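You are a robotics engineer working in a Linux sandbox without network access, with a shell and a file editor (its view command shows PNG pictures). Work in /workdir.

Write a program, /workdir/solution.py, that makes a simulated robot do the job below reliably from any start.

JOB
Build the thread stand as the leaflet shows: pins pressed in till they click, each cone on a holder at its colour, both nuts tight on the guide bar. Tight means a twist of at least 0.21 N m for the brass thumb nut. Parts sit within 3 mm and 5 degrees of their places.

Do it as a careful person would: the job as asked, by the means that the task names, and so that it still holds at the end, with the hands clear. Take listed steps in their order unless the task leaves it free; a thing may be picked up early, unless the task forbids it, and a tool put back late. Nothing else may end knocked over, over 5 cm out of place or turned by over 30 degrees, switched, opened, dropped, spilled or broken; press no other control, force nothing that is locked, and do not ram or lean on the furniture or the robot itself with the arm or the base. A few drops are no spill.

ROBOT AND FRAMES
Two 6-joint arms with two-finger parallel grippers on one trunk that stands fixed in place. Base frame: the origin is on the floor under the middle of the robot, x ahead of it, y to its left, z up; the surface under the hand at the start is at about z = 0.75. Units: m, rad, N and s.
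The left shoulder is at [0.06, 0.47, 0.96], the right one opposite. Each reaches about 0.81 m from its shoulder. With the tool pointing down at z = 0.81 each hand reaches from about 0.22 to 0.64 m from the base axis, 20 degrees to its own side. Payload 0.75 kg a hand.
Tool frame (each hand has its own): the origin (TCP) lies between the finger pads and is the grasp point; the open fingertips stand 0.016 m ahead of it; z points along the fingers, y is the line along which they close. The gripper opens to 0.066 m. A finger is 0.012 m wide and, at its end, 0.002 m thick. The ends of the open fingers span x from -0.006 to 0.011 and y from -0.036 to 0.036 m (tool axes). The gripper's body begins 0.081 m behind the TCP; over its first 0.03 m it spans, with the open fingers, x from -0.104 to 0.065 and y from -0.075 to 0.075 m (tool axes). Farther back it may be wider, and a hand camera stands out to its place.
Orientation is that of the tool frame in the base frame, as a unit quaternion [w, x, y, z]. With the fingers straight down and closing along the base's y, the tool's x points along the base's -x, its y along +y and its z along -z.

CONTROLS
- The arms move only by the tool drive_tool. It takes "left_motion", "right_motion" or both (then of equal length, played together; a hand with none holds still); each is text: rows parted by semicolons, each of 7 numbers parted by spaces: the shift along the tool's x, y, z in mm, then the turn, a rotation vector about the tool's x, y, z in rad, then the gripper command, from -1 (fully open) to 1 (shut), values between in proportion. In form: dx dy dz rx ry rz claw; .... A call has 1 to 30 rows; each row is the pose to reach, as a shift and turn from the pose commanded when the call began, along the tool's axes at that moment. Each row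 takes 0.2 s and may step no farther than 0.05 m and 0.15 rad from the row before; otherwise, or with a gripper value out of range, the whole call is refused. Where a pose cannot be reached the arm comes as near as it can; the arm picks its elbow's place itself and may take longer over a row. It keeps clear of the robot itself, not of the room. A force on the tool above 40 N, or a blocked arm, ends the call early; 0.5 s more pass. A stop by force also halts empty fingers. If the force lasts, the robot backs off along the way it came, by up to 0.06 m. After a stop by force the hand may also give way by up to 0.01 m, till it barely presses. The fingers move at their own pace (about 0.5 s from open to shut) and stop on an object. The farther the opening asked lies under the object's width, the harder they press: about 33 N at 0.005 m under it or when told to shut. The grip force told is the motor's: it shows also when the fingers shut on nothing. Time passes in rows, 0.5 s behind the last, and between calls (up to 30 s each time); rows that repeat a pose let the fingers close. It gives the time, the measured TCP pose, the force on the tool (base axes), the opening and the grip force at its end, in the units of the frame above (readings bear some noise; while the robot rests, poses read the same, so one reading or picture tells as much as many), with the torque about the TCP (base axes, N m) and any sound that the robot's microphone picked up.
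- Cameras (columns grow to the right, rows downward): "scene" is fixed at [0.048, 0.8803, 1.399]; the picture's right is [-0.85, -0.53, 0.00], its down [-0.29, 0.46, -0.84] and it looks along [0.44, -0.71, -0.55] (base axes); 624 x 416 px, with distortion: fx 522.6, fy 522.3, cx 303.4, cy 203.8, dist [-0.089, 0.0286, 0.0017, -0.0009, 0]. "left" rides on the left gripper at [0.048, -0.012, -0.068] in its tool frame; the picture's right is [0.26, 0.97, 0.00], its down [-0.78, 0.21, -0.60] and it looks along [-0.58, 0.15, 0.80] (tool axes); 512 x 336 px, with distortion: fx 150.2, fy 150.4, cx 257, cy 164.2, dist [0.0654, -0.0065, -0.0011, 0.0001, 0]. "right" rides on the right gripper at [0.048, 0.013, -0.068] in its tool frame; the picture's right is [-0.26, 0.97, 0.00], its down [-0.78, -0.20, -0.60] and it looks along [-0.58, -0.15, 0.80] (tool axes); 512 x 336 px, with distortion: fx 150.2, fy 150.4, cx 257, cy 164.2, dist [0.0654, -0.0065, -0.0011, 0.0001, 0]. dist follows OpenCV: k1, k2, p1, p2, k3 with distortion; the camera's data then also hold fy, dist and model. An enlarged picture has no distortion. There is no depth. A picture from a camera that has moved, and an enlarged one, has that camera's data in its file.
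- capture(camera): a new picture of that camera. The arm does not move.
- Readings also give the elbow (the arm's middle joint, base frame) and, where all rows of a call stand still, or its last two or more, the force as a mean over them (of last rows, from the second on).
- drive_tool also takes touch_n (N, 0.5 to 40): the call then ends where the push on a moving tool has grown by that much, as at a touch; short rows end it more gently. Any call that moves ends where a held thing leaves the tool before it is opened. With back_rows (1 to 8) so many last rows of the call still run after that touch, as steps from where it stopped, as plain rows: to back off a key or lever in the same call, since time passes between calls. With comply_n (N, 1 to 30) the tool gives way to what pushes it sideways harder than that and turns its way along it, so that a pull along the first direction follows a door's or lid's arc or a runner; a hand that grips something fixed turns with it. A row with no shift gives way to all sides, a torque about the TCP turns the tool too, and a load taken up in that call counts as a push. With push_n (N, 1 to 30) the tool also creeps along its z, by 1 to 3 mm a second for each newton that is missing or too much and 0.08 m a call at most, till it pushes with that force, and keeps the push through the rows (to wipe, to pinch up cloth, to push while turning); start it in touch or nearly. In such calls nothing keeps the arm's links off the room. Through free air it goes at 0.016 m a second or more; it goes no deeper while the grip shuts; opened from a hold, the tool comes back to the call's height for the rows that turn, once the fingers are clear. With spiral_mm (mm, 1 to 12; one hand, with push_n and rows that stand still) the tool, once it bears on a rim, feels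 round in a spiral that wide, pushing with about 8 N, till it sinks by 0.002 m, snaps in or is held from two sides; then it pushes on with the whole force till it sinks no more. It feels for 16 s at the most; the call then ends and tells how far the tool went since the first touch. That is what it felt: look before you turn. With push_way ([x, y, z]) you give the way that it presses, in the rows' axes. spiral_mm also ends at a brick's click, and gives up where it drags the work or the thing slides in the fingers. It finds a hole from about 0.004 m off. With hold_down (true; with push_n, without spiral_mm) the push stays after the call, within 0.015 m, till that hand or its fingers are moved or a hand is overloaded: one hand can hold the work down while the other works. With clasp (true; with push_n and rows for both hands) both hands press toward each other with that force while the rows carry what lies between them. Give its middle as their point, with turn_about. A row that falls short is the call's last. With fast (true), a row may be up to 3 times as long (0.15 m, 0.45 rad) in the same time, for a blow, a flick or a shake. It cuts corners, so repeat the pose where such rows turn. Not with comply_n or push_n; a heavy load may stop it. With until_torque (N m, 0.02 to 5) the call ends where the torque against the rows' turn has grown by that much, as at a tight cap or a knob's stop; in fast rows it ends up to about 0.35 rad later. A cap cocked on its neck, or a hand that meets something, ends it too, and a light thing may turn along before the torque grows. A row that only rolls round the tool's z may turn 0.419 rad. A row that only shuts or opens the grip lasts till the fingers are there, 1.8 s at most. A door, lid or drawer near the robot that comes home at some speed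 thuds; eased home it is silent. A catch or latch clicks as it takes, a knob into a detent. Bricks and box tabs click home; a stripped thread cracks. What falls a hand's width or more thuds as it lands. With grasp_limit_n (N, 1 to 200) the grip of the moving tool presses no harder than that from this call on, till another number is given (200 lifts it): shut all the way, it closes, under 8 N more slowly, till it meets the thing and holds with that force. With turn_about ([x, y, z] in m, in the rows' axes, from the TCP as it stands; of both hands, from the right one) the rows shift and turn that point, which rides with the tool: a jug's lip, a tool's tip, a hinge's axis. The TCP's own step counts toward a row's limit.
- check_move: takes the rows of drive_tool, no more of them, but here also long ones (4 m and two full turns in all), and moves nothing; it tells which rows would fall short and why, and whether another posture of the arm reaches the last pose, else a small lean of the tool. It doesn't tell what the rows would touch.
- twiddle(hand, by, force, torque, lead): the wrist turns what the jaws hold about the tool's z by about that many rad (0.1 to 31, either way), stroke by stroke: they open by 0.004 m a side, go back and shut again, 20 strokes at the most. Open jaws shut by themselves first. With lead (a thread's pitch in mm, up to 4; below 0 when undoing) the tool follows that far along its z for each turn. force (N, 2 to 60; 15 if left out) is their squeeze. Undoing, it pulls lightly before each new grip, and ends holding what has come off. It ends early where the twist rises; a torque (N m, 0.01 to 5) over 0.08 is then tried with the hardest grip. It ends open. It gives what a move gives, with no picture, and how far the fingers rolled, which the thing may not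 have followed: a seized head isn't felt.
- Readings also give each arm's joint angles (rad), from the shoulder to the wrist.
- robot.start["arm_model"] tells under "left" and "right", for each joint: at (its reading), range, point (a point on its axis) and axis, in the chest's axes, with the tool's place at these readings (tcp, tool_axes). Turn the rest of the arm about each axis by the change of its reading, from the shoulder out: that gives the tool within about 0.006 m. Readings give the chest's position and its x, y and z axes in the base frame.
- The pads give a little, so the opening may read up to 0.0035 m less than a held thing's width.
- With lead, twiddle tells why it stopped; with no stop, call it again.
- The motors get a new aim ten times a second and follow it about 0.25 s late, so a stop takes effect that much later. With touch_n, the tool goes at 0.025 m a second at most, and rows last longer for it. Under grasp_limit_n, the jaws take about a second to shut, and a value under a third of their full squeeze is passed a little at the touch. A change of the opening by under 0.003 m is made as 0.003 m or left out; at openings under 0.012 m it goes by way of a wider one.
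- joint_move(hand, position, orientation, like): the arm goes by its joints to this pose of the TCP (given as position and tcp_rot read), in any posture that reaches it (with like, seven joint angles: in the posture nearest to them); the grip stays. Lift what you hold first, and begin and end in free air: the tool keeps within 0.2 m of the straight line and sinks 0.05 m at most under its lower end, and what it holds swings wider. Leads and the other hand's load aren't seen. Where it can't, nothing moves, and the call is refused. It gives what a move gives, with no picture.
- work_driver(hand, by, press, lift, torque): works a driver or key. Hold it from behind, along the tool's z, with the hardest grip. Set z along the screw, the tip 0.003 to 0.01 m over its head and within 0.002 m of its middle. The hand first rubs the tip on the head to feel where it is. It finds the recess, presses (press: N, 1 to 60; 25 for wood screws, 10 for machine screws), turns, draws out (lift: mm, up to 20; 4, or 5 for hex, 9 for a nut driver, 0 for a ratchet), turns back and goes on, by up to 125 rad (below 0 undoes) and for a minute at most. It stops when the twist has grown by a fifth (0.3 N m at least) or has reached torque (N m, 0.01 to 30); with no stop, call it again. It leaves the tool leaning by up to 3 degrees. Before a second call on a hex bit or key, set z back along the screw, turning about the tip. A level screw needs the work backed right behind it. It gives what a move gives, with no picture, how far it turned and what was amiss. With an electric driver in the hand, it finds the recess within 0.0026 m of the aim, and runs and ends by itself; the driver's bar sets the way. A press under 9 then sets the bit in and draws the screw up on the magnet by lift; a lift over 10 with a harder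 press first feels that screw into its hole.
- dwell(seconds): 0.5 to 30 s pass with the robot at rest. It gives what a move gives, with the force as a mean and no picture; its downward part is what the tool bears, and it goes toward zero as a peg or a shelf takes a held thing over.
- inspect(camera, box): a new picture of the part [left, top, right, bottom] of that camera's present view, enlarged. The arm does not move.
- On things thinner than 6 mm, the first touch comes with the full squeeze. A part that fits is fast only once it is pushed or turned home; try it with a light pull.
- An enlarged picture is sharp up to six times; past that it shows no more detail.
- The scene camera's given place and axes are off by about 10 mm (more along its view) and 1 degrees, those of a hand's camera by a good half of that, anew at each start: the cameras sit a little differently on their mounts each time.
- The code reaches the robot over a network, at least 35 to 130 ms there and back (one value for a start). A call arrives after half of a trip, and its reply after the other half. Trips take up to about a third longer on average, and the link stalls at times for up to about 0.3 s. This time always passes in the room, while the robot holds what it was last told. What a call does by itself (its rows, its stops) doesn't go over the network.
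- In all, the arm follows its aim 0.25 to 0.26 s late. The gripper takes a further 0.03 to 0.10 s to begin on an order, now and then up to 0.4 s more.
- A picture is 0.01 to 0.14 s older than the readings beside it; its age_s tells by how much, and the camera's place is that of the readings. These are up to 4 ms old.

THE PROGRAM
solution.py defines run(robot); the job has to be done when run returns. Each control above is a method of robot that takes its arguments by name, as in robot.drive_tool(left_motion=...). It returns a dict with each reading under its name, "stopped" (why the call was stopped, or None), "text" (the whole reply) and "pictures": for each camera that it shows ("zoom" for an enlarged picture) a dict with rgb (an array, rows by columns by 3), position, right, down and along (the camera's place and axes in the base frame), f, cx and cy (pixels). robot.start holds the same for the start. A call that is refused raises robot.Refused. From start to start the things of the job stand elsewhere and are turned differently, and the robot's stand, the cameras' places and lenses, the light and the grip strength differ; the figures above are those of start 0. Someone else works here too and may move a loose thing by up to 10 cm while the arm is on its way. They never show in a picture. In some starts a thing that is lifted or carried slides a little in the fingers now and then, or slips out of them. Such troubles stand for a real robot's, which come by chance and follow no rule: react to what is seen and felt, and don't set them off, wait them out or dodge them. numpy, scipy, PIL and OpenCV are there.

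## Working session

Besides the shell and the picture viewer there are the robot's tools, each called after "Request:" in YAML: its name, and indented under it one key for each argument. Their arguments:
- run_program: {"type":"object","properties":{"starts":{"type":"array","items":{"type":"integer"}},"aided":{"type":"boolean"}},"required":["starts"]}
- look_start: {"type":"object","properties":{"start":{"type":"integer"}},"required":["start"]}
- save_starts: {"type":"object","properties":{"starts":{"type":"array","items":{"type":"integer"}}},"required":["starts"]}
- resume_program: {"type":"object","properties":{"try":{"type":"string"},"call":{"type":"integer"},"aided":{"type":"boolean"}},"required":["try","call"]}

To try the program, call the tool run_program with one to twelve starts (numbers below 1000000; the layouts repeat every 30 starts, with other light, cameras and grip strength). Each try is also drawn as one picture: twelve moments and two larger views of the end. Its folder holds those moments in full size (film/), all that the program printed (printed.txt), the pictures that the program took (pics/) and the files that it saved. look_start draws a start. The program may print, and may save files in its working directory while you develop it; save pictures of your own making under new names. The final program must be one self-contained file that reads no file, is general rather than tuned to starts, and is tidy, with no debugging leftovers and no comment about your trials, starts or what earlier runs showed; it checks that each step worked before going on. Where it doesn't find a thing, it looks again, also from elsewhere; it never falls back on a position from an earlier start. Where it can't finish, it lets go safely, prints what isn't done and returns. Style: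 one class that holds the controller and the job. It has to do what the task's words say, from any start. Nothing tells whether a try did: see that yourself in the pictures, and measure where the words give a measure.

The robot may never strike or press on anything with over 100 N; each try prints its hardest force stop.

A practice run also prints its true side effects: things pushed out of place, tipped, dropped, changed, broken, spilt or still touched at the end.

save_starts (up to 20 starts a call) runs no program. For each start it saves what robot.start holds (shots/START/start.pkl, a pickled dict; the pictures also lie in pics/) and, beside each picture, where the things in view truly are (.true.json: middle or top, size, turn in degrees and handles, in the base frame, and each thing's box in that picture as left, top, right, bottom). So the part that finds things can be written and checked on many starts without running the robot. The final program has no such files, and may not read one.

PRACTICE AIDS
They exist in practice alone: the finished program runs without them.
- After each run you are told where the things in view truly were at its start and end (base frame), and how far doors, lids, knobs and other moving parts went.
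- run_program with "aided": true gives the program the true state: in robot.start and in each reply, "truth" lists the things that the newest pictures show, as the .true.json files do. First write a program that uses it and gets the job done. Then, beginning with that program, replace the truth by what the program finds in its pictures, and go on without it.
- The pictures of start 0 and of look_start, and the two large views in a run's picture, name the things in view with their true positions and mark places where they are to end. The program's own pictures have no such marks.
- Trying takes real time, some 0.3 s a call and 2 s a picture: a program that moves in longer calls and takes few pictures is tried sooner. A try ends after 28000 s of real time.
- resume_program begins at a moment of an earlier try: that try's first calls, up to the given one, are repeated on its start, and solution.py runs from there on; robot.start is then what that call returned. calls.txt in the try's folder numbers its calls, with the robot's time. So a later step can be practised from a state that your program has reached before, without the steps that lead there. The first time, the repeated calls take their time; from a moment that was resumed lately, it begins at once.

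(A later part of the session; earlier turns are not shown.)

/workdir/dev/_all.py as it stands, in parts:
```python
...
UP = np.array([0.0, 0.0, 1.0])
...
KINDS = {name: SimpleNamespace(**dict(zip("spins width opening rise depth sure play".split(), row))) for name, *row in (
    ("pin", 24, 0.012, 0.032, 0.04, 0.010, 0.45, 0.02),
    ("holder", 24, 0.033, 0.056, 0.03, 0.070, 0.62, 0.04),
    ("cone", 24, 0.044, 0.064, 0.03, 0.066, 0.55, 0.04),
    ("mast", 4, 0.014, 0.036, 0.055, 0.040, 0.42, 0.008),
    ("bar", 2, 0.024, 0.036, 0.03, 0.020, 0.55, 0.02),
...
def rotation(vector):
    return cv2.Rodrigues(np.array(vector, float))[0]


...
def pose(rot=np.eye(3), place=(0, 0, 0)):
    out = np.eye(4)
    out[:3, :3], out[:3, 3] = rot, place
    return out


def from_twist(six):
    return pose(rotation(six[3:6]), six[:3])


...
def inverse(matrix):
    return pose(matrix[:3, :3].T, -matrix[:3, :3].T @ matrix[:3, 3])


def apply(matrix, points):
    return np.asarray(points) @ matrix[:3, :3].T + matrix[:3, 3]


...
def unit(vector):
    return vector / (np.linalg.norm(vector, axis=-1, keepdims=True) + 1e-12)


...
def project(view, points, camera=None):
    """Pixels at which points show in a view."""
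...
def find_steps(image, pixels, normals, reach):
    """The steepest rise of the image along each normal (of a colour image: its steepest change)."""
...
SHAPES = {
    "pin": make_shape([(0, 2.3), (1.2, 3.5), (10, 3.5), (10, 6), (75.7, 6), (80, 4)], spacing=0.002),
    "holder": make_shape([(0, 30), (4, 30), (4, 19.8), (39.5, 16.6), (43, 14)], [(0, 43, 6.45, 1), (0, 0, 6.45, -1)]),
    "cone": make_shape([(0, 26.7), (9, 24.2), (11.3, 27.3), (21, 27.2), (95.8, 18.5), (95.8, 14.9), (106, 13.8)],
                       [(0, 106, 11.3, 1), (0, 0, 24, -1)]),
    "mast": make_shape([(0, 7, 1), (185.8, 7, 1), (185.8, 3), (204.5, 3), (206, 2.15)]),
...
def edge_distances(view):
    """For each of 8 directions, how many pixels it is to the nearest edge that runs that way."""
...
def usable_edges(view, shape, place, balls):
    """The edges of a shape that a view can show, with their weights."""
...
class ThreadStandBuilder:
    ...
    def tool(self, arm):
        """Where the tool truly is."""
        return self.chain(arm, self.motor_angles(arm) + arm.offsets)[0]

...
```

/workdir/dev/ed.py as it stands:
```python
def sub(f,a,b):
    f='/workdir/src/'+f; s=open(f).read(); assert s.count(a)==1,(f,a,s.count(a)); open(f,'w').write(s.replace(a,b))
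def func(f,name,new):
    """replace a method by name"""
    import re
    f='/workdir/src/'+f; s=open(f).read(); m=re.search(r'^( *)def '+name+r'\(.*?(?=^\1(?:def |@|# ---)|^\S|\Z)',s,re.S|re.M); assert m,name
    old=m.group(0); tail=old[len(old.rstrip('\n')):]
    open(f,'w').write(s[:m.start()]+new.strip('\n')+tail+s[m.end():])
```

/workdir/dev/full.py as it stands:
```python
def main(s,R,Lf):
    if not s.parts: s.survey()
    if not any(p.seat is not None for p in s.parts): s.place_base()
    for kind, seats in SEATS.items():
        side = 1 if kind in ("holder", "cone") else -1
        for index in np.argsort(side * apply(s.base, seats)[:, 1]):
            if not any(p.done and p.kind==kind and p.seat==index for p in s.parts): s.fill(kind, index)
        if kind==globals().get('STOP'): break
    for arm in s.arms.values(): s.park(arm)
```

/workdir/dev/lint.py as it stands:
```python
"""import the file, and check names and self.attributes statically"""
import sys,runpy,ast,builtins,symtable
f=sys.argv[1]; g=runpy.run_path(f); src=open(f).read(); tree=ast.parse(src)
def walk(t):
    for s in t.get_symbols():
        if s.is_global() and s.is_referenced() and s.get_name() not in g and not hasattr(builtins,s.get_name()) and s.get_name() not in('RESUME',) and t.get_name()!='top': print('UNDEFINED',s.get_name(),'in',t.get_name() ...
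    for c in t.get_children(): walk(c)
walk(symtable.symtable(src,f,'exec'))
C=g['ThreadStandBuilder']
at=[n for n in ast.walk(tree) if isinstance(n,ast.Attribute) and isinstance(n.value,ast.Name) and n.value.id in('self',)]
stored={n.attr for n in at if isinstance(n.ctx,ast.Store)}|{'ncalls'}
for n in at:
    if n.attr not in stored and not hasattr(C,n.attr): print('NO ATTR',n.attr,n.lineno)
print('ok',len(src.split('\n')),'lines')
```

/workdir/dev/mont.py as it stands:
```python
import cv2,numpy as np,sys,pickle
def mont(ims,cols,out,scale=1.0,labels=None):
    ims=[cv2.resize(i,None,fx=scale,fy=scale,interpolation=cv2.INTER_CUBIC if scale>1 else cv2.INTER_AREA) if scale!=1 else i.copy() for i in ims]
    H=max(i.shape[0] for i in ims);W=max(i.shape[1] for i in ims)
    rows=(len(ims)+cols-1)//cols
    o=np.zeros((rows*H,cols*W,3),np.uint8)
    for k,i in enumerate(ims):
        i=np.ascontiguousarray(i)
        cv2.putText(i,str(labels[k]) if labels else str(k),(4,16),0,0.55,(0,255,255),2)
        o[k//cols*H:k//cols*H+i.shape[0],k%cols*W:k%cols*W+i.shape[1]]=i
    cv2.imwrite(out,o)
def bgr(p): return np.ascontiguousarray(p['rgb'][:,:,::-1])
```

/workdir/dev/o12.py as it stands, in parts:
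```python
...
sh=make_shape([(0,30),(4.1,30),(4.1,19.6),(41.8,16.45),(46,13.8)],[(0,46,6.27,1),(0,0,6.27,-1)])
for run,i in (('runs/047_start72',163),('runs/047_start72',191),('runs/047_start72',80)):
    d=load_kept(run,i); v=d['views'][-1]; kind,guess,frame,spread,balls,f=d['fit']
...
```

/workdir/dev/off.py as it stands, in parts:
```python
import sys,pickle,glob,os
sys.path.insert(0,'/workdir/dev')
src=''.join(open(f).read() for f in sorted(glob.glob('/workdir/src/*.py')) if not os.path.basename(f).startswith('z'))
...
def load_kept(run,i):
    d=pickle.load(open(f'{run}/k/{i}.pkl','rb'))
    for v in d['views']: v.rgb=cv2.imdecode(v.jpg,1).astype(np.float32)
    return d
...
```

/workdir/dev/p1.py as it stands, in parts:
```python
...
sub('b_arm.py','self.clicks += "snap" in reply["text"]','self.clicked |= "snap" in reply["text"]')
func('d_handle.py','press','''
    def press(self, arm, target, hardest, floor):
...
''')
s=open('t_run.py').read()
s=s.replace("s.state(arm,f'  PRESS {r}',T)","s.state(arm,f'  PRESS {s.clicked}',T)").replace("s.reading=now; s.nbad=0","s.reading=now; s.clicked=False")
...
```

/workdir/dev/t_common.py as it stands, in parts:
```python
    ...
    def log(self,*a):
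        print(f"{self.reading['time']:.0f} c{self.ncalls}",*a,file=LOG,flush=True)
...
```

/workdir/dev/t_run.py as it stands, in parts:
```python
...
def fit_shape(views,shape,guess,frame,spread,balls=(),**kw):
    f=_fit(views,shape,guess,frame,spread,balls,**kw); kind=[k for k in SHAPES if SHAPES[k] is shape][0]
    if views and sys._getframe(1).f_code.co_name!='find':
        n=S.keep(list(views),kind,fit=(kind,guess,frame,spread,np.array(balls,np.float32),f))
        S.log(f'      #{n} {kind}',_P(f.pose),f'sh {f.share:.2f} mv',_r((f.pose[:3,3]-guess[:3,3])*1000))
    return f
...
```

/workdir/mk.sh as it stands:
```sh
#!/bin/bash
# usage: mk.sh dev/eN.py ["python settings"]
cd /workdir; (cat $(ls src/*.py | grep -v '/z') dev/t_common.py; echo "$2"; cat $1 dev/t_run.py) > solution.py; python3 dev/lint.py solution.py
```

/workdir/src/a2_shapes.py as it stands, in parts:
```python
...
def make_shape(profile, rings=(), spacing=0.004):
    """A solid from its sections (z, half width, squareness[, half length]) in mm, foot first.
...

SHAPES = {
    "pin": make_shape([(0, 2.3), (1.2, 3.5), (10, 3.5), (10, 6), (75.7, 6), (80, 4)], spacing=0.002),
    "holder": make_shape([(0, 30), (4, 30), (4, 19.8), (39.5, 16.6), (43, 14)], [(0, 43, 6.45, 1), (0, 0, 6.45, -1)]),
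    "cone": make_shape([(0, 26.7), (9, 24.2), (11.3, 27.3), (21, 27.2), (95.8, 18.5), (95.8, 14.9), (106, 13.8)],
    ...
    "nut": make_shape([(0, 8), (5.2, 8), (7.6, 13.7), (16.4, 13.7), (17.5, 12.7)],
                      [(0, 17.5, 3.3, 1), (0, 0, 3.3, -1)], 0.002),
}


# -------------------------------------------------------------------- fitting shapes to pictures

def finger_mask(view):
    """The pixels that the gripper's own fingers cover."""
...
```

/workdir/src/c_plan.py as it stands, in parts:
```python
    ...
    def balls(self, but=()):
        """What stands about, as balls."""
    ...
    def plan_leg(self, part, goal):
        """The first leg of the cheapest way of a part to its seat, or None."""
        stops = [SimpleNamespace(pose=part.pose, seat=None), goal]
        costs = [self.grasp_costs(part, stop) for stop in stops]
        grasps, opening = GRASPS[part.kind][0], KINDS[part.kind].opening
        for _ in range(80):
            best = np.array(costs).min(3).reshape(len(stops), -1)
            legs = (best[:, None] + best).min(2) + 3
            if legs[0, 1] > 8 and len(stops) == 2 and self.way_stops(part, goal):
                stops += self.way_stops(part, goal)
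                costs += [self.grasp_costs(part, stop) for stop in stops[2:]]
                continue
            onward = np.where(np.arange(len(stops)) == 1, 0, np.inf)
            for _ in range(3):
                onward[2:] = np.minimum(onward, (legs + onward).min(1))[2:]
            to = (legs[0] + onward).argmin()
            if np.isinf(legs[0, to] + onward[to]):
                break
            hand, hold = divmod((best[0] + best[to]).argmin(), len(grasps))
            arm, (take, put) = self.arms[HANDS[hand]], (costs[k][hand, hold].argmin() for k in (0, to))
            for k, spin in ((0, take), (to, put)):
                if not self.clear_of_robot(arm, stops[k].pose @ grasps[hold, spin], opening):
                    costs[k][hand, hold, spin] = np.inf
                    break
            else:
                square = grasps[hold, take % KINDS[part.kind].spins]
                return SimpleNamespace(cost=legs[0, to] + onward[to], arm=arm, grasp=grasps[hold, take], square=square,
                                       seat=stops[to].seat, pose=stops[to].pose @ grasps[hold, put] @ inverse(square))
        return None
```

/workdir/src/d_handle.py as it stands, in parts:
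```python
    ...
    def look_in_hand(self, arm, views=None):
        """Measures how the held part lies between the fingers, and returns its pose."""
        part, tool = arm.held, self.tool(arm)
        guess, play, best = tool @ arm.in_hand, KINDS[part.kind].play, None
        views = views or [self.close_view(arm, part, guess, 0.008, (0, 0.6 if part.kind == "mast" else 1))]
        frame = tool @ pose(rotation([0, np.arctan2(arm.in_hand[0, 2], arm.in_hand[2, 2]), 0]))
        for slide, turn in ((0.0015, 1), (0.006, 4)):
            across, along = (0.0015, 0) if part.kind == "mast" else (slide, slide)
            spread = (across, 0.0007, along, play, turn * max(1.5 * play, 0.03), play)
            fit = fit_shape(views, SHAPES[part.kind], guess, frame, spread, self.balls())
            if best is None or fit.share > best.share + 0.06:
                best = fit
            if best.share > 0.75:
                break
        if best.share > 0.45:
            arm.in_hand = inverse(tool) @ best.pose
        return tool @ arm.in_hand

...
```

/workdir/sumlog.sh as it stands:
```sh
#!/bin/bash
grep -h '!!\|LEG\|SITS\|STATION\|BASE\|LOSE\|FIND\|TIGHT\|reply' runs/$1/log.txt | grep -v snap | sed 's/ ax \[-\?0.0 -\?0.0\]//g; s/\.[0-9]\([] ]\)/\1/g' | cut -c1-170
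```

View /workdir/v/a.png

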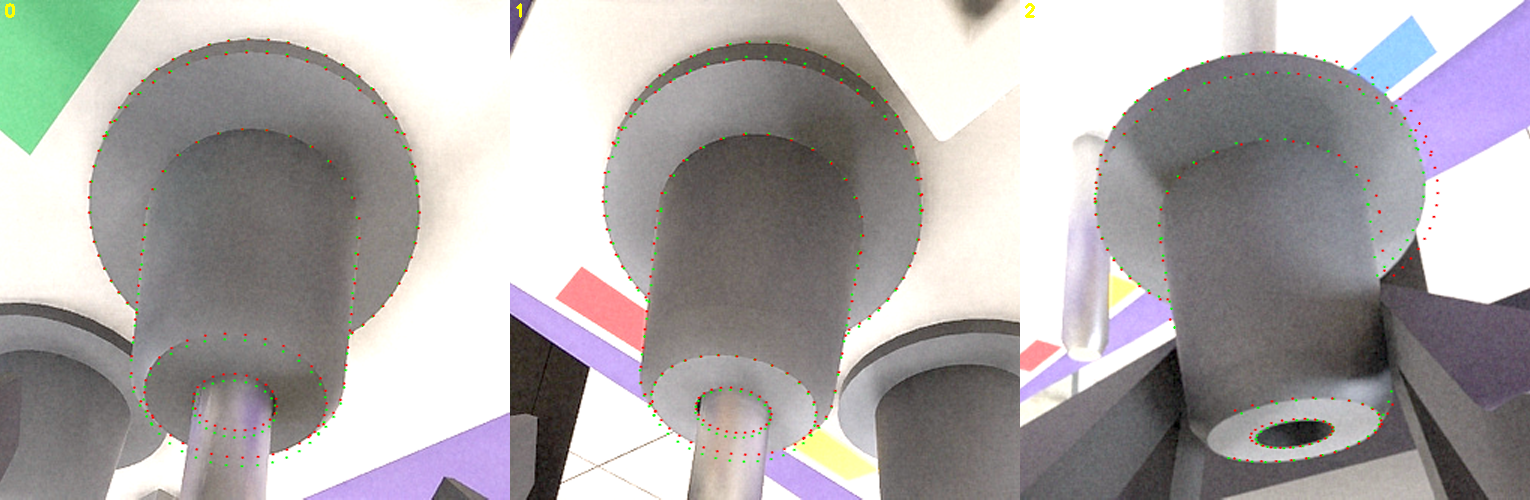

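```bash
cd /workdir && cat > dev/o11.py <<'EOF'
import sys,re; sys.path.insert(0,'/workdir/dev')
from off import *
data=[]
for run in ('047_start72','047_start63','047_start115','044_start30','044_start33','044_start37'):
    ids=[int(m.group(1)) for l in open(f'runs/{run}/log.txt') for m in [re.search(r'#(\d+) holder',l)] if m]
    seen=set()
    for i in ids:
        d=load_kept('runs/'+run,i); v=d['views'][-1]; f=d['fit'][5]; c=apply(inverse(f.pose),v.pose[:3,3])*1000
        key=round(c[2]/12)
        if v.gap<0.04 and key not in seen and f.share>0.55 and c[2]>60: seen.add(key); data.append((run,i,v,f.pose,c,f.share))
sh=SHAPES['holder']
for run,i,v,P,c,s0 in data:
    yaw=np.arctan2(*(P[:3,:3].T@v.tool[:3,1])[[1,0]])-np.pi/2; P=P@pose(rotation(UP*yaw))
    def pts(x,loc): return apply(P@from_twist(np.r_[x[:3]/1000,x[3:5]/50,0]),(loc-UP*.034)*(1+x[5:8]/100)+UP*.034)
    x=np.r_[np.zeros(5),0,-3,3]
    for reach in (10,8,5,3,2):
        e,w=usable_edges(v,sh,P,()); loc=apply(inverse(P),e[:,:3]); dl=apply(inverse(P),e[:,:3]+1e-4*e[:,3:])
        px=project(v,pts(x,loc)); al=unit(project(v,pts(x,dl))-px); n=np.c_[al[:,1],-al[:,0]]
        fnd,st=find_steps(v.rgb,px,n,reach); edge_distances(v); ok=st>2.5*v.noise
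        f=least_squares(lambda x: np.r_[((project(v,pts(x,loc))-fnd)*n).sum(1)[ok],x[:5]*[.2,1,.2,.2,.2],(x[5:].sum())*0.3,x[5:]*0.05],x,loss='cauchy',f_scale=max(reach/4,.6)); x=f.x
    r=((project(v,pts(x,loc))-fnd)*n).sum(1)
    print(run,i,np.round(c),v.gap,round(s0,2),round((w*ok*(abs(r)<1.2)).sum()/w.sum(),2),np.round(x,1),'foot',np.round(1000*apply(inverse(P),pts(x,np.zeros(3))),1))
EOF
time python3 dev/o11.py
```

```text
047_start72 73 [-34. -71.  69.] 0.0323 0.68 0.94 [ 0.3 -0.7 -0.2 -1.4  0.8  0.6 -2.6  1.8] foot [ 0.3 -0.8 -0.8]
047_start63 69 [-35. -80.  64.] 0.0331 0.72 0.93 [-1.5  0.3  1.8  0.1  1.2  1.  -2.4  1.7] foot [-1.5  0.3  1.2]
047_start63 74 [-32. -78.  70.] 0.0327 0.58 0.69 [-0.2  0.2 -0.2  0.2  1.4  4.  -0.6 -3.2] foot [-0.2  0.2  0.9]
047_start63 99 [-43.  21.  96.] 0.0338 0.61 0.9 [-0.4 -0.7  0.2 -0.5  0.1  0.9 -2.6  1.9] foot [-0.4 -0.7 -0.4]
047_start63 107 [-45.  23. 102.] 0.0329 0.63 0.92 [ 0.4 -0.5  0.4 -0.3 -0.8  1.3 -2.4  1.2] foot [ 0.4 -0.5 -0. ]
047_start115 81 [-21.  46. 111.] 0.0341 0.69 0.92 [ 0.4  0.8  0.1  1.2 -0.6  0.9 -2.9  1.7] foot [ 0.4  0.8 -0.5]
047_start115 91 [-47. -52.  91.] 0.0336 0.73 0.96 [ 0.8 -1.  -0.5 -1.4 -0.1  1.5 -3.   1.3] foot [ 0.8 -1.  -1. ]
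047_start115 105 [-77. -21.  78.] 0.0341 0.68 0.95 [ 0.8  1.  -0.5  1.2  0.3  1.4 -2.9  1.2] foot [ 0.8  1.  -0.8]
047_start115 108 [-76. -21.  78.] 0.0341 0.68 0.91 [ 0.7  0.9 -0.4  1.3  0.4  1.3 -2.9  1.3] foot [ 0.6  0.9 -0.9]
044_start30 80 [-63.  21.  90.] 0.0342 0.64 0.92 [ 0.7  1.  -0.5  1.4 -0.   1.1 -3.   1.7] foot [ 0.7  1.  -1.1]
044_start30 81 [-64.  24.  92.] 0.0342 0.7 0.92 [-1.4 -0.4  0.7 -0.2  0.2  1.2 -2.8  1.9] foot [-1.4 -0.4  0.1]
044_start30 108 [-12.  44. 108.] 0.0342 0.67 0.87 [ 0.4  0.7 -0.5  1.  -0.2  1.1 -3.1  1.8] foot [ 0.4  0.7 -1.1]
044_start33 72 [-31. -64.  69.] 0.032 0.64 0.93 [-1.6  0.4  2.5 -0.1  1.9  1.1 -2.9  2.1] foot [-1.6  0.4  1.7]
044_start33 99 [-29. -63.  64.] 0.0317 0.66 0.89 [ 1.2  1.1 -0.7  1.   0.2  1.3 -3.1  1.8] foot [ 1.2  1.1 -1.3]
044_start33 125 [-73. -29.  81.] 0.0317 0.63 0.98 [ 1.2 -1.  -0.5 -1.4 -0.4  1.3 -3.2  1.8] foot [ 1.2 -1.  -1.1]
044_start33 139 [-50.  30. 102.] 0.0342 0.68 0.95 [ 0.8  1.2 -0.7  1.5 -0.2  1.3 -3.3  1.7] foot [ 0.8  1.2 -1.3]
044_start33 153 [-14.  44. 114.] 0.0338 0.67 0.91 [ 0.5  0.9 -0.7  1.1 -0.2  1.2 -3.3  1.8] foot [ 0.5  0.9 -1.3]
044_start33 154 [-11.  46. 115.] 0.0338 0.64 0.9 [ 0.6 -0.9  0.6 -1.  -1.1  1.4 -3.2  1.9] foot [ 0.6 -0.9 -0.1]
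044_start37 71 [-16. -65.  72.] 0.0344 0.7 0.98 [ 1.   0.7 -0.6  0.7 -0.1  1.4 -2.7  1.4] foot [ 1.   0.8 -1. ]
044_start37 101 [-46.  25.  96.] 0.0343 0.68 0.91 [ 0.5  0.8 -0.4  1.2 -0.2  1.  -2.8  1.6] foot [ 0.5  0.8 -0.9]
real	0m2.798s
user	0m2.784s
sys	0m0.212s
```

```bash
cd /workdir && sed -e "s/ holder'/ cone'/; s/SHAPES\['holder'\]/SHAPES['cone']/; s/v.gap<0.04/v.gap<0.052/; s/c\[2\]>60/c[2]>100/; s/\.034/.084/g; s/0,-3,3\]/0,0,0]/; s/f.share>0.55/f.share>0.45/" dev/o11.py > dev/o13.py && python3 dev/o13.py
```

```text
047_start72 206 [-66.   7. 104.] 0.0394 0.89 0.9 [-0.2 -0.2 -0.  -0.1  0.1  0.1 -0.1  0. ] foot [-0.2 -0.2 -0. ]
047_start72 217 [-37.  41. 126.] 0.0405 0.92 0.88 [-0.  -0.   0.  -0.  -0.  -0.1  0.   0.1] foot [-0.  -0.  -0.1]
047_start72 228 [-48.  -0. 135.] 0.0425 0.96 0.95 [ 0.1 -0.   0.  -0.  -0.   0.1  0.1 -0.2] foot [ 0.1 -0.   0.2]
047_start63 189 [ 20.  68. 104.] 0.0401 0.77 0.8 [  0.2   1.6  -4.9  -0.4   3.3 -39.   14.9  23.8] foot [ -1.1   1.4 -24.9]
047_start63 210 [-74. -17. 102.] 0.0393 0.86 0.9 [ 0.1  0.3 -0.7 -0.1  0.7 -5.3  1.8  3.3] foot [ 0.1  0.3 -3.4]
047_start63 221 [-41.  39. 134.] 0.041 0.91 0.88 [-0.   0.  -0.1  0.  -0.  -0.9  0.3  0.6] foot [-0.   0.  -0.6]
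047_start63 232 [-48.   9. 145.] 0.0405 0.88 0.85 [ 0.   0.1 -0.   0.  -0.1 -0.7  0.1  0.5] foot [ 0.   0.1 -0.4]
047_start115 150 [ 21. -83. 100.] 0.0396 0.93 0.94 [-0.1 -0.1  0.1 -0.  -0.1  0.8 -0.6 -0.1] foot [-0.1 -0.1  0.2]
047_start115 157 [ 56. -13. 151.] 0.0434 0.94 0.96 [ 0.1 -0.  -0.  -0.  -0.1 -0.3  0.   0.2] foot [ 0.1 -0.  -0.2]
047_start115 168 [-24. -82. 114.] 0.0406 0.86 0.88 [ 0.2  0.1 -0.1  0.  -0.  -0.3 -0.3  0.6] foot [ 0.2  0.1 -0.5]
047_start115 196 [-68.  -1. 142.] 0.0412 0.96 0.96 [ 0.   0.   0.1  0.  -0.  -0.   0.2 -0.2] foot [0.  0.  0.2]
047_start115 238 [-18.  20. 169.] 0.038 0.79 0.8 [-0.4  0.1 -0.2 -0.1  0.1  1.   1.3 -2.3] foot [-0.4  0.1  1.8]
044_start30 138 [-66. -10. 139.] 0.0432 0.9 0.93 [ 0.   0.  -0.1  0.  -0.1 -0.6 -0.3  0.8] foot [ 0.   0.  -0.8]
044_start30 151 [-56.   3. 154.] 0.0389 0.95 0.97 [ 0.   0.  -0.   0.   0.  -0.1  0.3 -0.2] foot [0.  0.  0.1]
044_start33 165 [ 56.  70. 101.] 0.0407 0.79 0.81 [ 1.5  0.2 -0.4  0.  -1.7 -2.9  0.2  2.4] foot [ 1.6  0.3 -2.4]
044_start33 177 [-41.  23. 142.] 0.0407 0.9 0.9 [ 0.   0.   0.   0.  -0.  -0.1 -0.   0.1] foot [ 0.   0.  -0.1]
044_start33 190 [-65.  -4. 135.] 0.04 0.9 0.93 [-0.   0.1 -0.   0.   0.   0.2 -0.3  0.1] foot [-0.   0.1 -0.1]
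044_start33 224 [-56.  18. 151.] 0.041 0.92 0.96 [-0.   0.  -0.   0.  -0.  -0.2 -0.   0.3] foot [-0.   0.  -0.2]
044_start37 129 [-15.  12. 150.] 0.0407 0.85 0.87 [ 0.3 -0.2  0.  -0.  -0.1 -0.8 -0.9  1.8] foot [ 0.3 -0.2 -1.5]
044_start37 135 [-52. -31. 131.] 0.0405 0.93 0.95 [ 0.  -0.1 -0.1 -0.1 -0.1 -0.3 -0.4  0.7] foot [ 0.  -0.1 -0.7]
044_start37 147 [-46. -23. 141.] 0.04 0.96 0.96 [ 0.  -0.  -0.  -0.  -0.  -0.2 -0.   0.2] foot [ 0.  -0.  -0.2]
```

```bash
cd /workdir/dev && cat > p2.py <<'EOF'
from ed import *
sub('a2_shapes.py','''                      [(0, 17.5, 3.3, 1), (0, 0, 3.3, -1)], 0.002),
}
''','''                      [(0, 17.5, 3.3, 1), (0, 0, 3.3, -1)], 0.002),
}

# The rubber holder squashes between the fingers, which close along its y.
HELD_SHAPES = {**SHAPES, "holder": make_shape([(1.016 * z - 0.35, 0.971 * r, 0, 1.013 * r) for z, r in HOLDER],
                                              [(0, 43.35, 6.4, 1)])}
''')
sub('a2_shapes.py','''SHAPES = {
    "pin"''','''HOLDER = [(0, 30), (4, 30), (4, 19.8), (39.5, 16.6), (43, 14)]
SHAPES = {
    "pin"''')
sub('a2_shapes.py','make_shape([(0, 30), (4, 30), (4, 19.8), (39.5, 16.6), (43, 14)], [','make_shape(HOLDER, [')
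sub('d_handle.py','fit = fit_shape(views, SHAPES[part.kind], guess, frame, spread, self.balls())','fit = fit_shape(views, HELD_SHAPES[part.kind], guess, frame, spread, self.balls())')
sub('c_plan.py','square = grasps[hold, take % KINDS[part.kind].spins]','square = grasps[hold, 0]')
s=open('t_run.py').read()
s=s.replace("kind=[k for k in SHAPES if SHAPES[k] is shape][0]","kind=[k for k in SHAPES if SHAPES[k] is shape or HELD_SHAPES[k] is shape][0]")
open('t_run.py','w').write(s)
EOF
python3 p2.py; cd ..; grep 'ADVANCE' runs/047_start63/log.txt | tr '\n' ';'; echo; n=$(grep -n 'c468 ADVANCE' runs/047_start63/log.txt | cut -d: -f1); sed -n "$n,$((n+75))p" runs/047_start63/log.txt | grep -v ' base n' | cut -c1-135
```

```text
142 c61 ADVANCE pin 0;176 c85 ADVANCE pin 0;190 c92 ADVANCE pin 1;224 c116 ADVANCE pin 1;232 c122 ADVANCE pin 2;268 c146 ADVANCE pin 2;277 c152 ADVANCE pin 3;322 c179 ADVANCE holder 3;355 c204 ADVANCE holder 2;391 c229 ADVANCE holder 1;523 c318 ADVANCE holder 0;547 c339 ADVANCE cone 3;580 c367 ADVANCE cone 2;607 c385 ADVANCE cone 2;645 c415 ADVANCE cone 1;672 c441 ADVANCE cone 0;700 c468 ADVANCE mast 0;817 c543 ADVANCE mast 0;829 c552 ADVANCE mast 0;846 c562 ADVANCE mast 0;924 c593 ADVANCE mast 0;943 c603 ADVANCE mast 0;1106 c712 ADVANCE mast 0;1118 c721 ADVANCE mast 0;1193 c752 ADVANCE mast 0;1241 c773 ADVANCE mast 0;1272 c788 ADVANCE mast 0;1291 c798 ADVANCE mast 0;
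700 c468 ADVANCE mast 0
700 c468  LEG mast [438.0 -481.0 758.0] ax [0.0 0.0] yaw -90 cost 5.1 right grasp 124 [-90 30 0] to 0 [404.0 77.5 766.3] ax [-0.1 0.0] 
704 c469     travel left [0.370 0.420 1.080] [-6 17 -0] err [0.2 0.2 0.1] [0.2 0.1 0.0] F [5 -1 2] gap 0.0644
708 c470     travel right [0.438 -0.440 1.000] [-90 30 0] err [1.5 -0.6 0.2] [-0.3 -0.2 -0.3] F [-6 -3 -2] gap 0.0359
708 c472       #241 mast [434.1 -483.6 755.9] ax [0.2 -0.0] yaw -91 sh 0.72 n 123 st 1.5 mv [-3.9 -2.6 -2.1]
711 c473     move err [0.9 0.6 1.4] [0.0 -0.2 -0.0] F [1 0 3] gap 0.0359
712 c474     move err [-0.1 0.5 0.1] [-0.0 -0.1 0.0] F [2 1 2] gap 0.0359
713 c475     grip [434.6 -483.4 879.9] F [-0 1 3] gap 0.0131
715 c476     move err [0.9 0.6 -0.9] [0.1 0.3 0.2] F [0 1 -5] gap 0.0131
715 c477       #242 mast [435.6 -482.2 809.9] ax [0.3 -0.5] yaw -90 sh 0.90 n 87 st 1.1 mv [1.2 1.3 -0.0]
726 c479     travel right [0.411 0.084 0.966] [92 31 -0] err [-1.4 0.9 -1.7] [0.3 0.1 0.2] F [-8 -9 -2] gap 0.0131
726 c482       #244 mast [411.1 85.9 840.6] ax [-0.1 -0.6] yaw 92 sh 0.93 n 132 st 3.1 mv [2.3 -0.1 0.0]
727 c483     move err [1.8 -0.1 -1.5] [0.4 -0.2 -0.1] F [-8 -11 -3] gap 0.0131
729 c485   FELT [411.1 86.8 959.1] F [3 3 -1] gap 0.0131
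731 c486     move err [0.6 -1.0 -2.3] [-0.1 0.1 -0.3] F [8 10 -0] gap 0.0131
731 c488       #246 mast [416.2 95.4 814.9] ax [-7.0 -9.7] yaw 92 sh 0.69 n 100 st 2.1 mv [1.5 7.8 1.3]
731 c488       #247 mast [416.2 95.4 814.9] ax [-7.1 -10.0] yaw 92 sh 0.69 n 101 st 1.5 mv [1.5 7.8 1.3]
732 c489     move err [0.4 -1.6 -1.2] [-0.1 0.1 -0.2] F [-7 -9 -3] gap 0.0131
733 c492       #249 mast [409.4 91.6 811.2] ax [-6.2 -9.4] yaw 93 sh 0.65 n 94 st 1.6 mv [-1.2 5.9 0.7]
733 c492       #250 mast [410.6 91.7 811.4] ax [-6.7 -9.8] yaw 92 sh 0.60 n 87 st 0.8 mv [0.0 5.9 0.9]
737 c495       #252 mast [400.6 76.2 801.5] ax [-6.9 -7.0] yaw 92 sh 0.69 n 103 st 1.1 mv [0.0 -0.6 -0.1]
737 c495       #253 mast [401.2 76.3 801.6] ax [-6.8 -7.4] yaw 92 sh 0.64 n 97 st 1.0 mv [0.6 -0.6 -0.0]
742 c497     move err [-0.6 1.6 14.1] [1.3 -0.4 -0.4] F [-3 -4 11] gap 0.0131
743 c498     move err [-0.3 3.2 18.5] [2.2 -0.4 -0.7] F [4 4 15] gap 0.0131
743 c498 !! Setback a mast sticks above its seat
745 c499     move err [1.1 0.6 -0.9] [-0.2 0.3 0.1] F [1 2 -4] gap 0.0131
746 c500     travel right [0.410 0.085 0.995] [91 26 0] err [-0.5 -1.8 -0.7] [5.4 -3.5 -1.7] F [-7 -10 -3] gap 0.0131
746 c503       #256 mast [423.1 91.9 842.3] ax [-4.3 -3.4] yaw 90 sh 0.67 n 107 st 2.3 mv [2.6 -6.3 -0.3]
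746 c503       #257 mast [422.0 92.0 842.2] ax [-3.9 -3.6] yaw 90 sh 0.56 n 91 st 1.6 mv [1.5 -6.3 -0.4]
748 c504     move err [-1.0 -0.3 0.3] [4.3 -2.8 -1.2] F [-4 -4 -2] gap 0.0131
751 c507   FELT [409.3 86.7 981.9] F [9 12 1] gap 0.0131
752 c508     move err [0.0 1.9 1.3] [0.2 0.0 -0.3] F [8 11 0] gap 0.0131
752 c510       #259 mast [415.1 97.3 818.2] ax [-7.1 -9.1] yaw 92 sh 0.60 n 92 st 1.7 mv [0.4 5.7 0.9]
752 c510       #260 mast [412.0 94.5 817.4] ax [-6.0 -8.4] yaw 92 sh 0.56 n 90 st 1.8 mv [-2.8 2.9 0.1]
754 c511     move err [-1.2 -0.5 -0.3] [-0.1 -0.1 -0.2] F [-7 -10 -5] gap 0.0131
755 c514       #262 mast [406.4 86.5 808.7] ax [-5.4 -7.7] yaw 92 sh 0.61 n 97 st 3.0 mv [-4.4 0.8 -0.4]
755 c514       #263 mast [407.3 86.6 808.8] ax [-5.4 -7.9] yaw 92 sh 0.58 n 92 st 2.9 mv [-3.6 0.9 -0.3]
758 c517       #265 mast [402.2 76.8 801.6] ax [-6.8 -7.3] yaw 92 sh 0.63 n 103 st 0.2 mv [0.0 -0.8 -0.1]
758 c517       #266 mast [402.2 76.8 801.6] ax [-6.8 -7.2] yaw 92 sh 0.63 n 103 st 0.2 mv [0.0 -0.8 -0.1]
763 c519     move err [-2.1 -0.5 -3.1] [-0.2 0.3 -0.0] F [-8 -10 -3] gap 0.0131
764 c520     move err [0.3 0.3 -2.8] [0.1 -0.1 0.1] F [5 6 2] gap 0.0131
765 c521     grip [401.6 78.4 927.9] F [-1 -1 -1] gap 0.0363
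767 c522     move err [-0.7 0.1 3.6] [0.2 -0.1 0.1] F [8 11 4] gap 0.0363
767 c524       #269 mast [405.3 80.9 771.1] ax [0.1 0.4] yaw 92 sh 0.32 n 56 st 2.8 mv [0.0 2.5 4.1]
767 c524   LOSE mast grey 0 [405.3 78.4 766.9] ax [0.2 -0.1] yaw 92
767 c524 !! Setback a mast is not where it was
769 c525     grip [379.6 22.6 1026.4] F [2 2 -2] gap 0.0562
770 c526     move err [1.1 -2.0 3.5] [0.3 -0.3 -0.2] F [-0 1 -4] gap 0.0562
772 c527     grip [367.5 421.4 1080.9] F [1 -0 0] gap 0.0644
776 c528     travel right [0.370 -0.420 1.080] [6 17 0] err [-0.8 -0.7 0.7] [-0.0 -0.1 -0.3] F [4 1 2] gap 0.0562
779 c529     travel left [0.383 0.087 0.980] [9 6 0] err [-1.8 -2.0 2.5] [-0.2 -0.1 -0.1] F [-5 6 -2] gap 0.0644
785 c531     travel left [0.423 0.095 0.980] [-106 6 0] err [1.1 -0.8 1.2] [-0.3 -0.2 0.2] F [-4 3 0] gap 0.0644
785 c532       #270 mast [404.5 81.2 770.1] ax [-0.4 1.6] yaw -88 sh 0.43 n 61 st 2.2 mv [-0.7 2.8 1.2]
785 c532       #271 mast [408.5 79.1 783.7] ax [2.9 2.9] yaw -88 sh 0.48 n 73 st 3.9 mv [3.2 0.7 2.8]
785 c532       #272 mast [405.3 81.7 796.2] ax [0.1 1.4] yaw -88 sh 0.37 n 71 st 2.2 mv [0.1 3.3 3.3]
785 c532       #273 mast [405.2 77.3 809.7] ax [-0.4 -1.7] yaw -88 sh 0.41 n 78 st 1.8 mv [-0.1 -1.1 4.8]
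785 c532   FIND mast grey []
788 c533     grip [424.5 94.1 981.2] F [-3 3 -1] gap 0.0644
794 c534     travel left [0.374 0.077 1.010] [26 6 -0] err [2.2 -0.6 4.4] [-0.4 -0.5 -0.1] F [-0 1 -3] gap 0.0644
800 c536     travel left [0.417 0.107 1.010] [-89 6 0] err [-1.5 0.6 -0.8] [0.0 0.4 -0.0] F [5 -6 1] gap 0.0644
800 c537       #274 mast [408.4 78.7 776.5] ax [0.8 0.6] yaw -88 sh 0.45 n 57 st 2.4 mv [3.2 0.3 7.6]
800 c537       #275 mast [407.5 79.1 784.9] ax [0.9 -0.1] yaw -88 sh 0.40 n 54 st 1.6 mv [2.3 0.6 4.0]
800 c537       #276 mast [404.0 77.4 804.9] ax [0.5 -0.7] yaw -88 sh 0.48 n 67 st 2.6 mv [-1.3 -1.0 12.0]
800 c537       #277 mast [403.4 78.0 811.4] ax [-0.4 -1.4] yaw -88 sh 0.41 n 60 st 2.0 mv [-1.9 -0.5 6.5]
800 c537   FIND mast grey []
```

```bash
cd /workdir && ./mk.sh dev/full.py
```

```text
ok 2149 lines
```

Request:
resume_program:
  try: "047_start63"
  call: 229

```text
start 63: the program ran to its end; ended at 1208 s after 595 calls; force stops 0; side effects: none; picture: runs/052_start63/film.png
truly, at the start (base frame, m): thread stand base middle [0.485, -0.057, 0.778], turned -107.0 degrees; cone holder middle [0.34, 0.175, 0.779], turned -90.0 degrees; red thread cone middle [0.5, 0.265, 0.811], turned -90.0 degrees; cone holder middle [0.42, 0.175, 0.779], turned -90.0 degrees; yellow thread cone middle [0.34, 0.265, 0.811], turned -90.0 degrees; cone holder middle [0.5, 0.175, 0.779], turned -90.0 degrees; green thread cone middle [0.673, 0.26, 0.802], turned -47.0 degrees; cone holder middle [0.58, 0.175, 0.779], turned -90.0 degrees; blue thread cone middle [0.442, 0.386, 0.803], turned -34.0 degrees; square mast middle [0.435, -0.48, 0.861], turned -90.0 degrees; square mast middle [0.435, -0.544, 0.861], turned -90.0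 degrees; thread guide bar middle [0.329, -0.416, 0.772], turned -90.0 degrees; spool pin middle [0.435, -0.284, 0.8], turned -90.0 degrees; spool pin middle [0.435, -0.329, 0.8], turned -90.0 degrees; spool pin middle [0.435, -0.374, 0.8], turned -90.0 degrees; spool pin middle [0.435, -0.419, 0.8], turned -90.0 degrees
truly, at the end (base frame, m): thread stand base middle [0.36, -0.057, 0.778], turned -88.0 degrees; cone holder middle [0.351, -0.166, 0.787], turned -14.0 degrees; red thread cone middle [0.342, 0.051, 0.823], turned -121.0 degrees; cone holder middle [0.346, -0.021, 0.787], turned -108.0 degrees; yellow thread cone middle [0.346, -0.021, 0.823], turned -88.0 degrees; cone holder middle [0.343, 0.051, 0.787], turned -119.0 degrees; green thread cone middle [0.349, -0.094, 0.823], turned -124.0 degrees; cone holder middle [0.348, -0.093, 0.787], turned -167.0 degrees; blue thread cone middle [0.35, -0.165, 0.823], turned 25.0 degrees; square mast middle [0.402, 0.08, 0.869], turned 91.0 degrees; square mast middle [0.412, -0.19, 0.869], turned -90.0 degrees; thread guide bar middle [0.407, -0.055, 0.956], turned -88.0 degrees; brass thumb nut middle [0.402, 0.08, 0.968], turned 170.0 degrees; brass thumb nut middle [0.412, -0.19, 0.968], turned -82.0 degrees; mast board middle [0.385, -0.416, 0.768], turned -90.0 degrees; thread cone board middle [0.46, 0.22, 0.754], turned -90.0 degrees
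resume ('047_start63', 229)
790 c556 !! Setback a nut lies otherwise than it seemed
1162 c796 !! Setback a nut is not where it was
done [4, 4, 4, 2, 1, 2] wall 1760 cpu 31 sim 1208.4
```

```bash
cd /workdir && ./sumlog.sh 052_start63 | cut -c1-150 | tail -32; grep ADVANCE runs/052_start63/log.txt | tr '\n' ';'
```

```text
569 c372   SITS cone True [2 0 -0] ax [-0 0] yaw -15
569 c372  LEG cone [341 263 760] yaw 0 cost 3 left grasp 84 [-60 15 -0] to 1 [347 -24 769] ax [0 -0] yaw -58
596 c397   SITS cone True [0 1 -0] ax [0 0] yaw 30
596 c397  LEG cone [502 263 758] yaw 0 cost 3 left grasp 84 [-30 5 0] to 0 [344 48 769] ax [-0 0] yaw -58
622 c422   SITS cone True [0 -0 -0] ax [-0 0] yaw 30
622 c422  LEG mast [438 -481 758] yaw -90 cost 5 right grasp 124 [-90 30 0] to 0 [403 77 766] ax [-0 -0] yaw 92
694 c486   SITS mast True [0 -0 1] ax [0 0] yaw 178
694 c486  LEG mast [438 -545 758] yaw -90 cost 3 right grasp 137 [-0 15 0] to 1 [412 -191 765] ax [-0 -0] yaw 2
739 c525   SITS mast True [-0 2 -2] ax [-0 0] yaw 90
739 c525  LEG bar [332 -416 768] yaw -90 cost 4 right grasp 13 [90 10 0] to 0 [406 -58 952] ax [-0 -0] yaw 92
774 c550   SITS bar True [0 0 -0] ax [0 -0] yaw 180
774 c550  LEG nut [385 -431 758] yaw -90 cost 8 right grasp 21 [-120 40 0] to 0 [403 77 960] ax [0 -0] yaw 62
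790 c556 !! Setback a nut lies otherwise than it seemed
794 c558  LEG nut [385 -371 758] yaw -90 cost 8 right grasp 21 [150 40 0] to 0 [403 77 960] ax [0 -0] yaw 62
954 c640    reply drive_tool ['stopped in row 13 (left hand): the torque grew by the amount asked; the commanded pose is now the measured one']
959 c646   TIGHT True 0.41 2.09
967 c651  LEG nut [398 -450 757] yaw 0 cost 4 right grasp 21 [0 -0 0] to 1 [411 -192 961] ax [0 0] yaw 92
1067 c711    reply drive_tool ['stopped in row 6 (right hand): the torque grew by the amount asked; the commanded pose is now the measured one']
1072 c717   TIGHT False 0.06 -0.77
1081 c724    reply drive_tool ['stopped in row 5 (right hand): the torque grew by the amount asked; the commanded pose is now the measured one']
1087 c731   TIGHT False 0.04 -1.06
1104 c744   TIGHT False 0.05 2.44
1128 c766   TIGHT False 0.22 2.80
1138 c773    reply drive_tool ['stopped in row 3 (right hand): the held thing left the tool; the commanded pose is now the measured one']
1145 c780    reply drive_tool ['stopped in row 1 (right hand): the held thing left the tool; the commanded pose is now the measured one']
1145 c780   TIGHT False 0 -1.52
1154 c787    reply drive_tool ['stopped in row 3 (right hand): the held thing left the tool; the commanded pose is now the measured one']
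1159 c793   TIGHT False 0.03 -1.34
1162 c796   LOSE nut yellow 1 [410 -193 960] ax [-0 -0] yaw 95
1162 c796 !! Setback a nut is not where it was
1194 c812    reply drive_tool ['stopped in row 7 (right hand): the torque grew by the amount asked; the commanded pose is now the measured one']
1199 c818   TIGHT True 0.37 -0.41
391 c229 ADVANCE holder 1;416 c251 ADVANCE holder 0;442 c274 ADVANCE cone 3;474 c300 ADVANCE cone 3;505 c326 ADVANCE cone 2;532 c344 ADVANCE cone 2;569 c372 ADVANCE cone 1;596 c397 ADVANCE cone 0;622 c422 ADVANCE mast 0;694 c486 ADVANCE mast 1;739 c525 ADVANCE bar 0;774 c550 ADVANCE nut 0;794 c558 ADVANCE nut 0;842 c585 ADVANCE nut 0;967 c651 ADVANCE nut 1;994 c671 ADVANCE nut 1;1184 c804 ADVANCE nut 1;
```

```bash
cd /workdir && n=$(grep -n 'c550 ADVANCE' runs/052_start63/log.txt | cut -d: -f1); sed -n "$n,$((n+9))p" runs/052_start63/log.txt | cut -c1-135; n=$(grep -n 'c671 ADVANCE' runs/052_start63/log.txt | cut -d: -f1); sed -n "$((n-8)),\$p" runs/052_start63/log.txt | grep -v 'gap 0.03[78]' | sed 's/; the commanded.*//' | cut -c1-125 | head -100
```

```text
774 c550 ADVANCE nut 0
774 c550  LEG nut [385.0 -431.0 758.0] ax [0.0 0.0] yaw -90 cost 8.4 right grasp 21 [-120 40 0] to 0 [403.3 77.3 960.7] ax [0.0 -0.2] y
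788 c552     travel right [0.414 -0.380 0.896] [-120 40 0] err [-0.6 -0.6 -1.7] [0.2 0.1 -0.2] F [1 0 2] gap 0.046
788 c554       #225 nut [398.4 -450.0 757.4] ax [0.2 -0.1] yaw -90 sh 0.80 mv [13.4 -19.0 -0.6]
790 c555     move err [-0.9 0.4 -0.5] [-0.3 -0.2 -0.1] F [0 1 2] gap 0.046
790 c556       #226 nut [398.5 -450.0 757.0] ax [0.4 0.1] yaw -90 sh 0.78 mv [0.1 -0.0 -0.5]
790 c556 !! Setback a nut lies otherwise than it seemed
792 c557     grip [410.0 -428.0 827.3] F [-0 0 2] gap 0.0659
794 c558     move err [0.7 -0.1 0.2] [-0.2 0.3 0.0] F [-0 -0 -4] gap 0.0659
794 c558 ADVANCE nut 0
985 c664       #252 nut [412.8 -193.3 1007.5] ax [0.7 0.8] yaw 94 sh 0.86 mv [0.4 0.1 -0.0]
985 c665       #253 stud [412.4 -193.7 973.3] ax [0.1 -0.1] yaw -88 sh 0.85 mv [-0.6 -0.3 0.0]
987 c666     move err [1.5 -0.0 1.3] [0.1 0.2 -0.2] F [8 6 1] gap 0.0251
990 c667    peck 7.3 err [0.2 -0.5 -7.3] [-0.2 0.1 -0.2] F [2 1 7] gap 0.0251
990 c668       #254 nut [412.2 -194.1 965.7] ax [0.3 0.0] yaw 94 sh 0.92 mv [-0.4 0.1 -0.2]
991 c669     move err [-0.0 -0.0 -0.1] [0.0 0.0 0.0] F [1 1 8] gap 0.0251
992 c670     grip [411.4 -195.7 985.7] F [1 0 3] gap 0.0462
994 c671     move err [-0.1 -0.1 0.8] [-0.2 -0.2 -0.0] F [-0 0 -3] gap 0.0462
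994 c671 ADVANCE nut 1
995 c673       #255 base n 87 sh 0.81 mv [-0.4 -0.6 0.5 0.3 -0.0 0.2]
995 c674       #256 nut [412.7 -193.6 965.6] ax [0.2 -0.2] yaw 93 sh 0.80 mv [0.8 0.0 0.1]
997 c676       #257 nut [413.1 -192.4 966.0] ax [0.1 -0.1] yaw 94 sh 0.87 mv [0.3 1.2 0.4]
1000 c678     grip [413.6 -191.2 986.9] F [3 2 5] gap 0.0277
1009 c682       #258 nut [413.4 -192.2 964.9] ax [0.1 -0.0] yaw 95 sh 0.87 mv [0.3 0.2 -1.1]
1012 c685     grip [413.4 -192.8 988.0] F [5 4 0] gap 0.0272
1023 c689       #259 nut [413.6 -192.9 963.9] ax [-0.0 -0.2] yaw 95 sh 0.89 mv [0.2 -0.7 -0.9]
1026 c691     grip [414.2 -192.5 985.7] F [-5 -4 -1] gap 0.0256
1036 c695       #260 nut [413.4 -192.2 963.2] ax [0.1 0.0] yaw 96 sh 0.89 mv [-0.2 0.6 -0.7]
1039 c697     grip [414.1 -192.0 986.5] F [6 4 1] gap 0.0258
1048 c701       #261 nut [413.6 -192.9 962.5] ax [-0.1 -0.2] yaw 95 sh 0.88 mv [0.2 -0.7 -0.7]
1052 c704     grip [413.3 -193.3 985.7] F [5 5 1] gap 0.0266
1062 c708       #262 nut [413.6 -192.6 961.9] ax [-0.1 -0.2] yaw 94 sh 0.86 mv [0.1 0.3 -0.6]
1064 c710     grip [414.7 -192.2 984.4] F [-4 -4 -0] gap 0.0268
1067 c711    reply drive_tool ['stopped in row 6 (right hand): the torque grew by the amount asked
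1068 c712     grip [415.6 -195.8 983.9] F [-2 -1 0] gap 0.0251
1072 c717   TIGHT False 0.06 -0.77
1075 c720       #263 nut [413.4 -190.9 961.6] ax [-0.1 0.2] yaw 95 sh 0.92 mv [-0.2 1.7 -0.3]
1079 c723     grip [415.5 -190.2 986.5] F [2 1 1] gap 0.0264
1081 c724    reply drive_tool ['stopped in row 5 (right hand): the torque grew by the amount asked
1082 c725     grip [417.4 -196.9 986.5] F [-2 -1 1] gap 0.0243
1087 c731   TIGHT False 0.04 -1.06
1090 c734       #264 nut [412.9 -191.2 961.4] ax [-0.2 0.3] yaw 95 sh 0.94 mv [-0.5 -0.3 -0.2]
1093 c737     grip [413.1 -191.1 986.3] F [-2 -2 -0] gap 0.0266
1100 c739     grip [411.5 -189.8 985.8] F [-3 -2 0] gap 0.0251
1104 c744   TIGHT False 0.05 2.44
1108 c747       #265 nut [413.4 -192.2 960.5] ax [-0.1 0.1] yaw 95 sh 0.85 mv [0.6 -1.0 -0.9]
1112 c750     grip [413.2 -191.7 987.5] F [3 2 0] gap 0.0274
1117 c752     grip [410.0 -185.3 987.7] F [0 4 -0] gap 0.0219
1128 c766   TIGHT False 0.22 2.80
1133 c769       #266 nut [414.0 -193.0 959.8] ax [-0.1 -0.1] yaw 95 sh 0.89 mv [0.6 -0.8 -0.8]
1137 c772     grip [416.9 -192.6 985.8] F [-3 -3 0] gap 0.026
1138 c773    reply drive_tool ['stopped in row 3 (right hand): the held thing left the tool
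1140 c774     grip [423.1 -201.5 985.9] F [-1 -1 2] gap 0.0156
1145 c780    reply drive_tool ['stopped in row 1 (right hand): the held thing left the tool
1145 c780   TIGHT False 0.0 -1.52
1147 c783       #267 nut [410.2 -193.5 960.2] ax [-0.8 -0.0] yaw 95 sh 0.88 mv [-3.8 -0.5 0.4]
1152 c786     grip [403.4 -192.9 980.5] F [1 -3 4] gap 0.0264
1154 c787    reply drive_tool ['stopped in row 3 (right hand): the held thing left the tool
1155 c788     grip [393.1 -176.7 979.1] F [-2 -1 -1] gap 0.0
1159 c793   TIGHT False 0.03 -1.34
1162 c796       #268 nut [409.9 -192.6 960.3] ax [-0.6 -0.2] yaw 96 sh 0.32 mv [-0.3 0.8 0.1]
1162 c796   LOSE nut yellow 1 [410.2 -193.5 960.2] ax [-0.8 -0.0] yaw 95
1162 c796 !! Setback a nut is not where it was
1164 c797     grip [393.7 -180.8 979.7] F [1 1 1] gap 0.0593
1166 c798     move err [0.2 -1.1 8.5] [1.0 -1.0 -0.4] F [-6 -6 -4] gap 0.0593
1168 c799     grip [394.1 -182.0 1068.3] F [-4 -4 -3] gap 0.0659
1178 c801     travel right [0.386 -0.198 1.020] [-19 6 0] err [1.5 -1.3 0.2] [-0.3 -0.2 0.1] F [6 6 1] gap 0.0659
1184 c803     travel right [0.425 -0.213 1.000] [96 6 0] err [-0.0 0.1 0.7] [-0.2 0.1 -0.0] F [-4 -3 -2] gap 0.0659
1184 c804       #269 nut [412.3 -192.8 957.9] ax [0.0 -0.1] yaw -88 sh 0.80 mv [0.4 0.8 -4.6]
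1184 c804 ADVANCE nut 1
1186 c806       #270 base n 93 sh 0.86 mv [1.0 -0.9 0.9 0.1 0.1 0.2]
1186 c807       #271 nut [412.7 -193.5 959.8] ax [0.3 0.0] yaw -88 sh 0.78 mv [-0.6 -0.7 1.5]
1188 c809       #272 nut [413.4 -192.2 960.0] ax [0.1 -0.0] yaw -89 sh 0.82 mv [0.7 1.3 0.2]
1191 c811     grip [412.1 -192.7 980.7] F [-0 -0 3] gap 0.0276
1194 c812    reply drive_tool ['stopped in row 7 (right hand): the torque grew by the amount asked
1195 c813     grip [412.7 -194.3 980.2] F [1 1 3] gap 0.0258
1199 c818   TIGHT True 0.37 -0.41
1202 c821       #273 nut [413.9 -192.3 959.6] ax [0.1 0.1] yaw -90 sh 0.81 mv [0.5 -0.1 -0.4]
```

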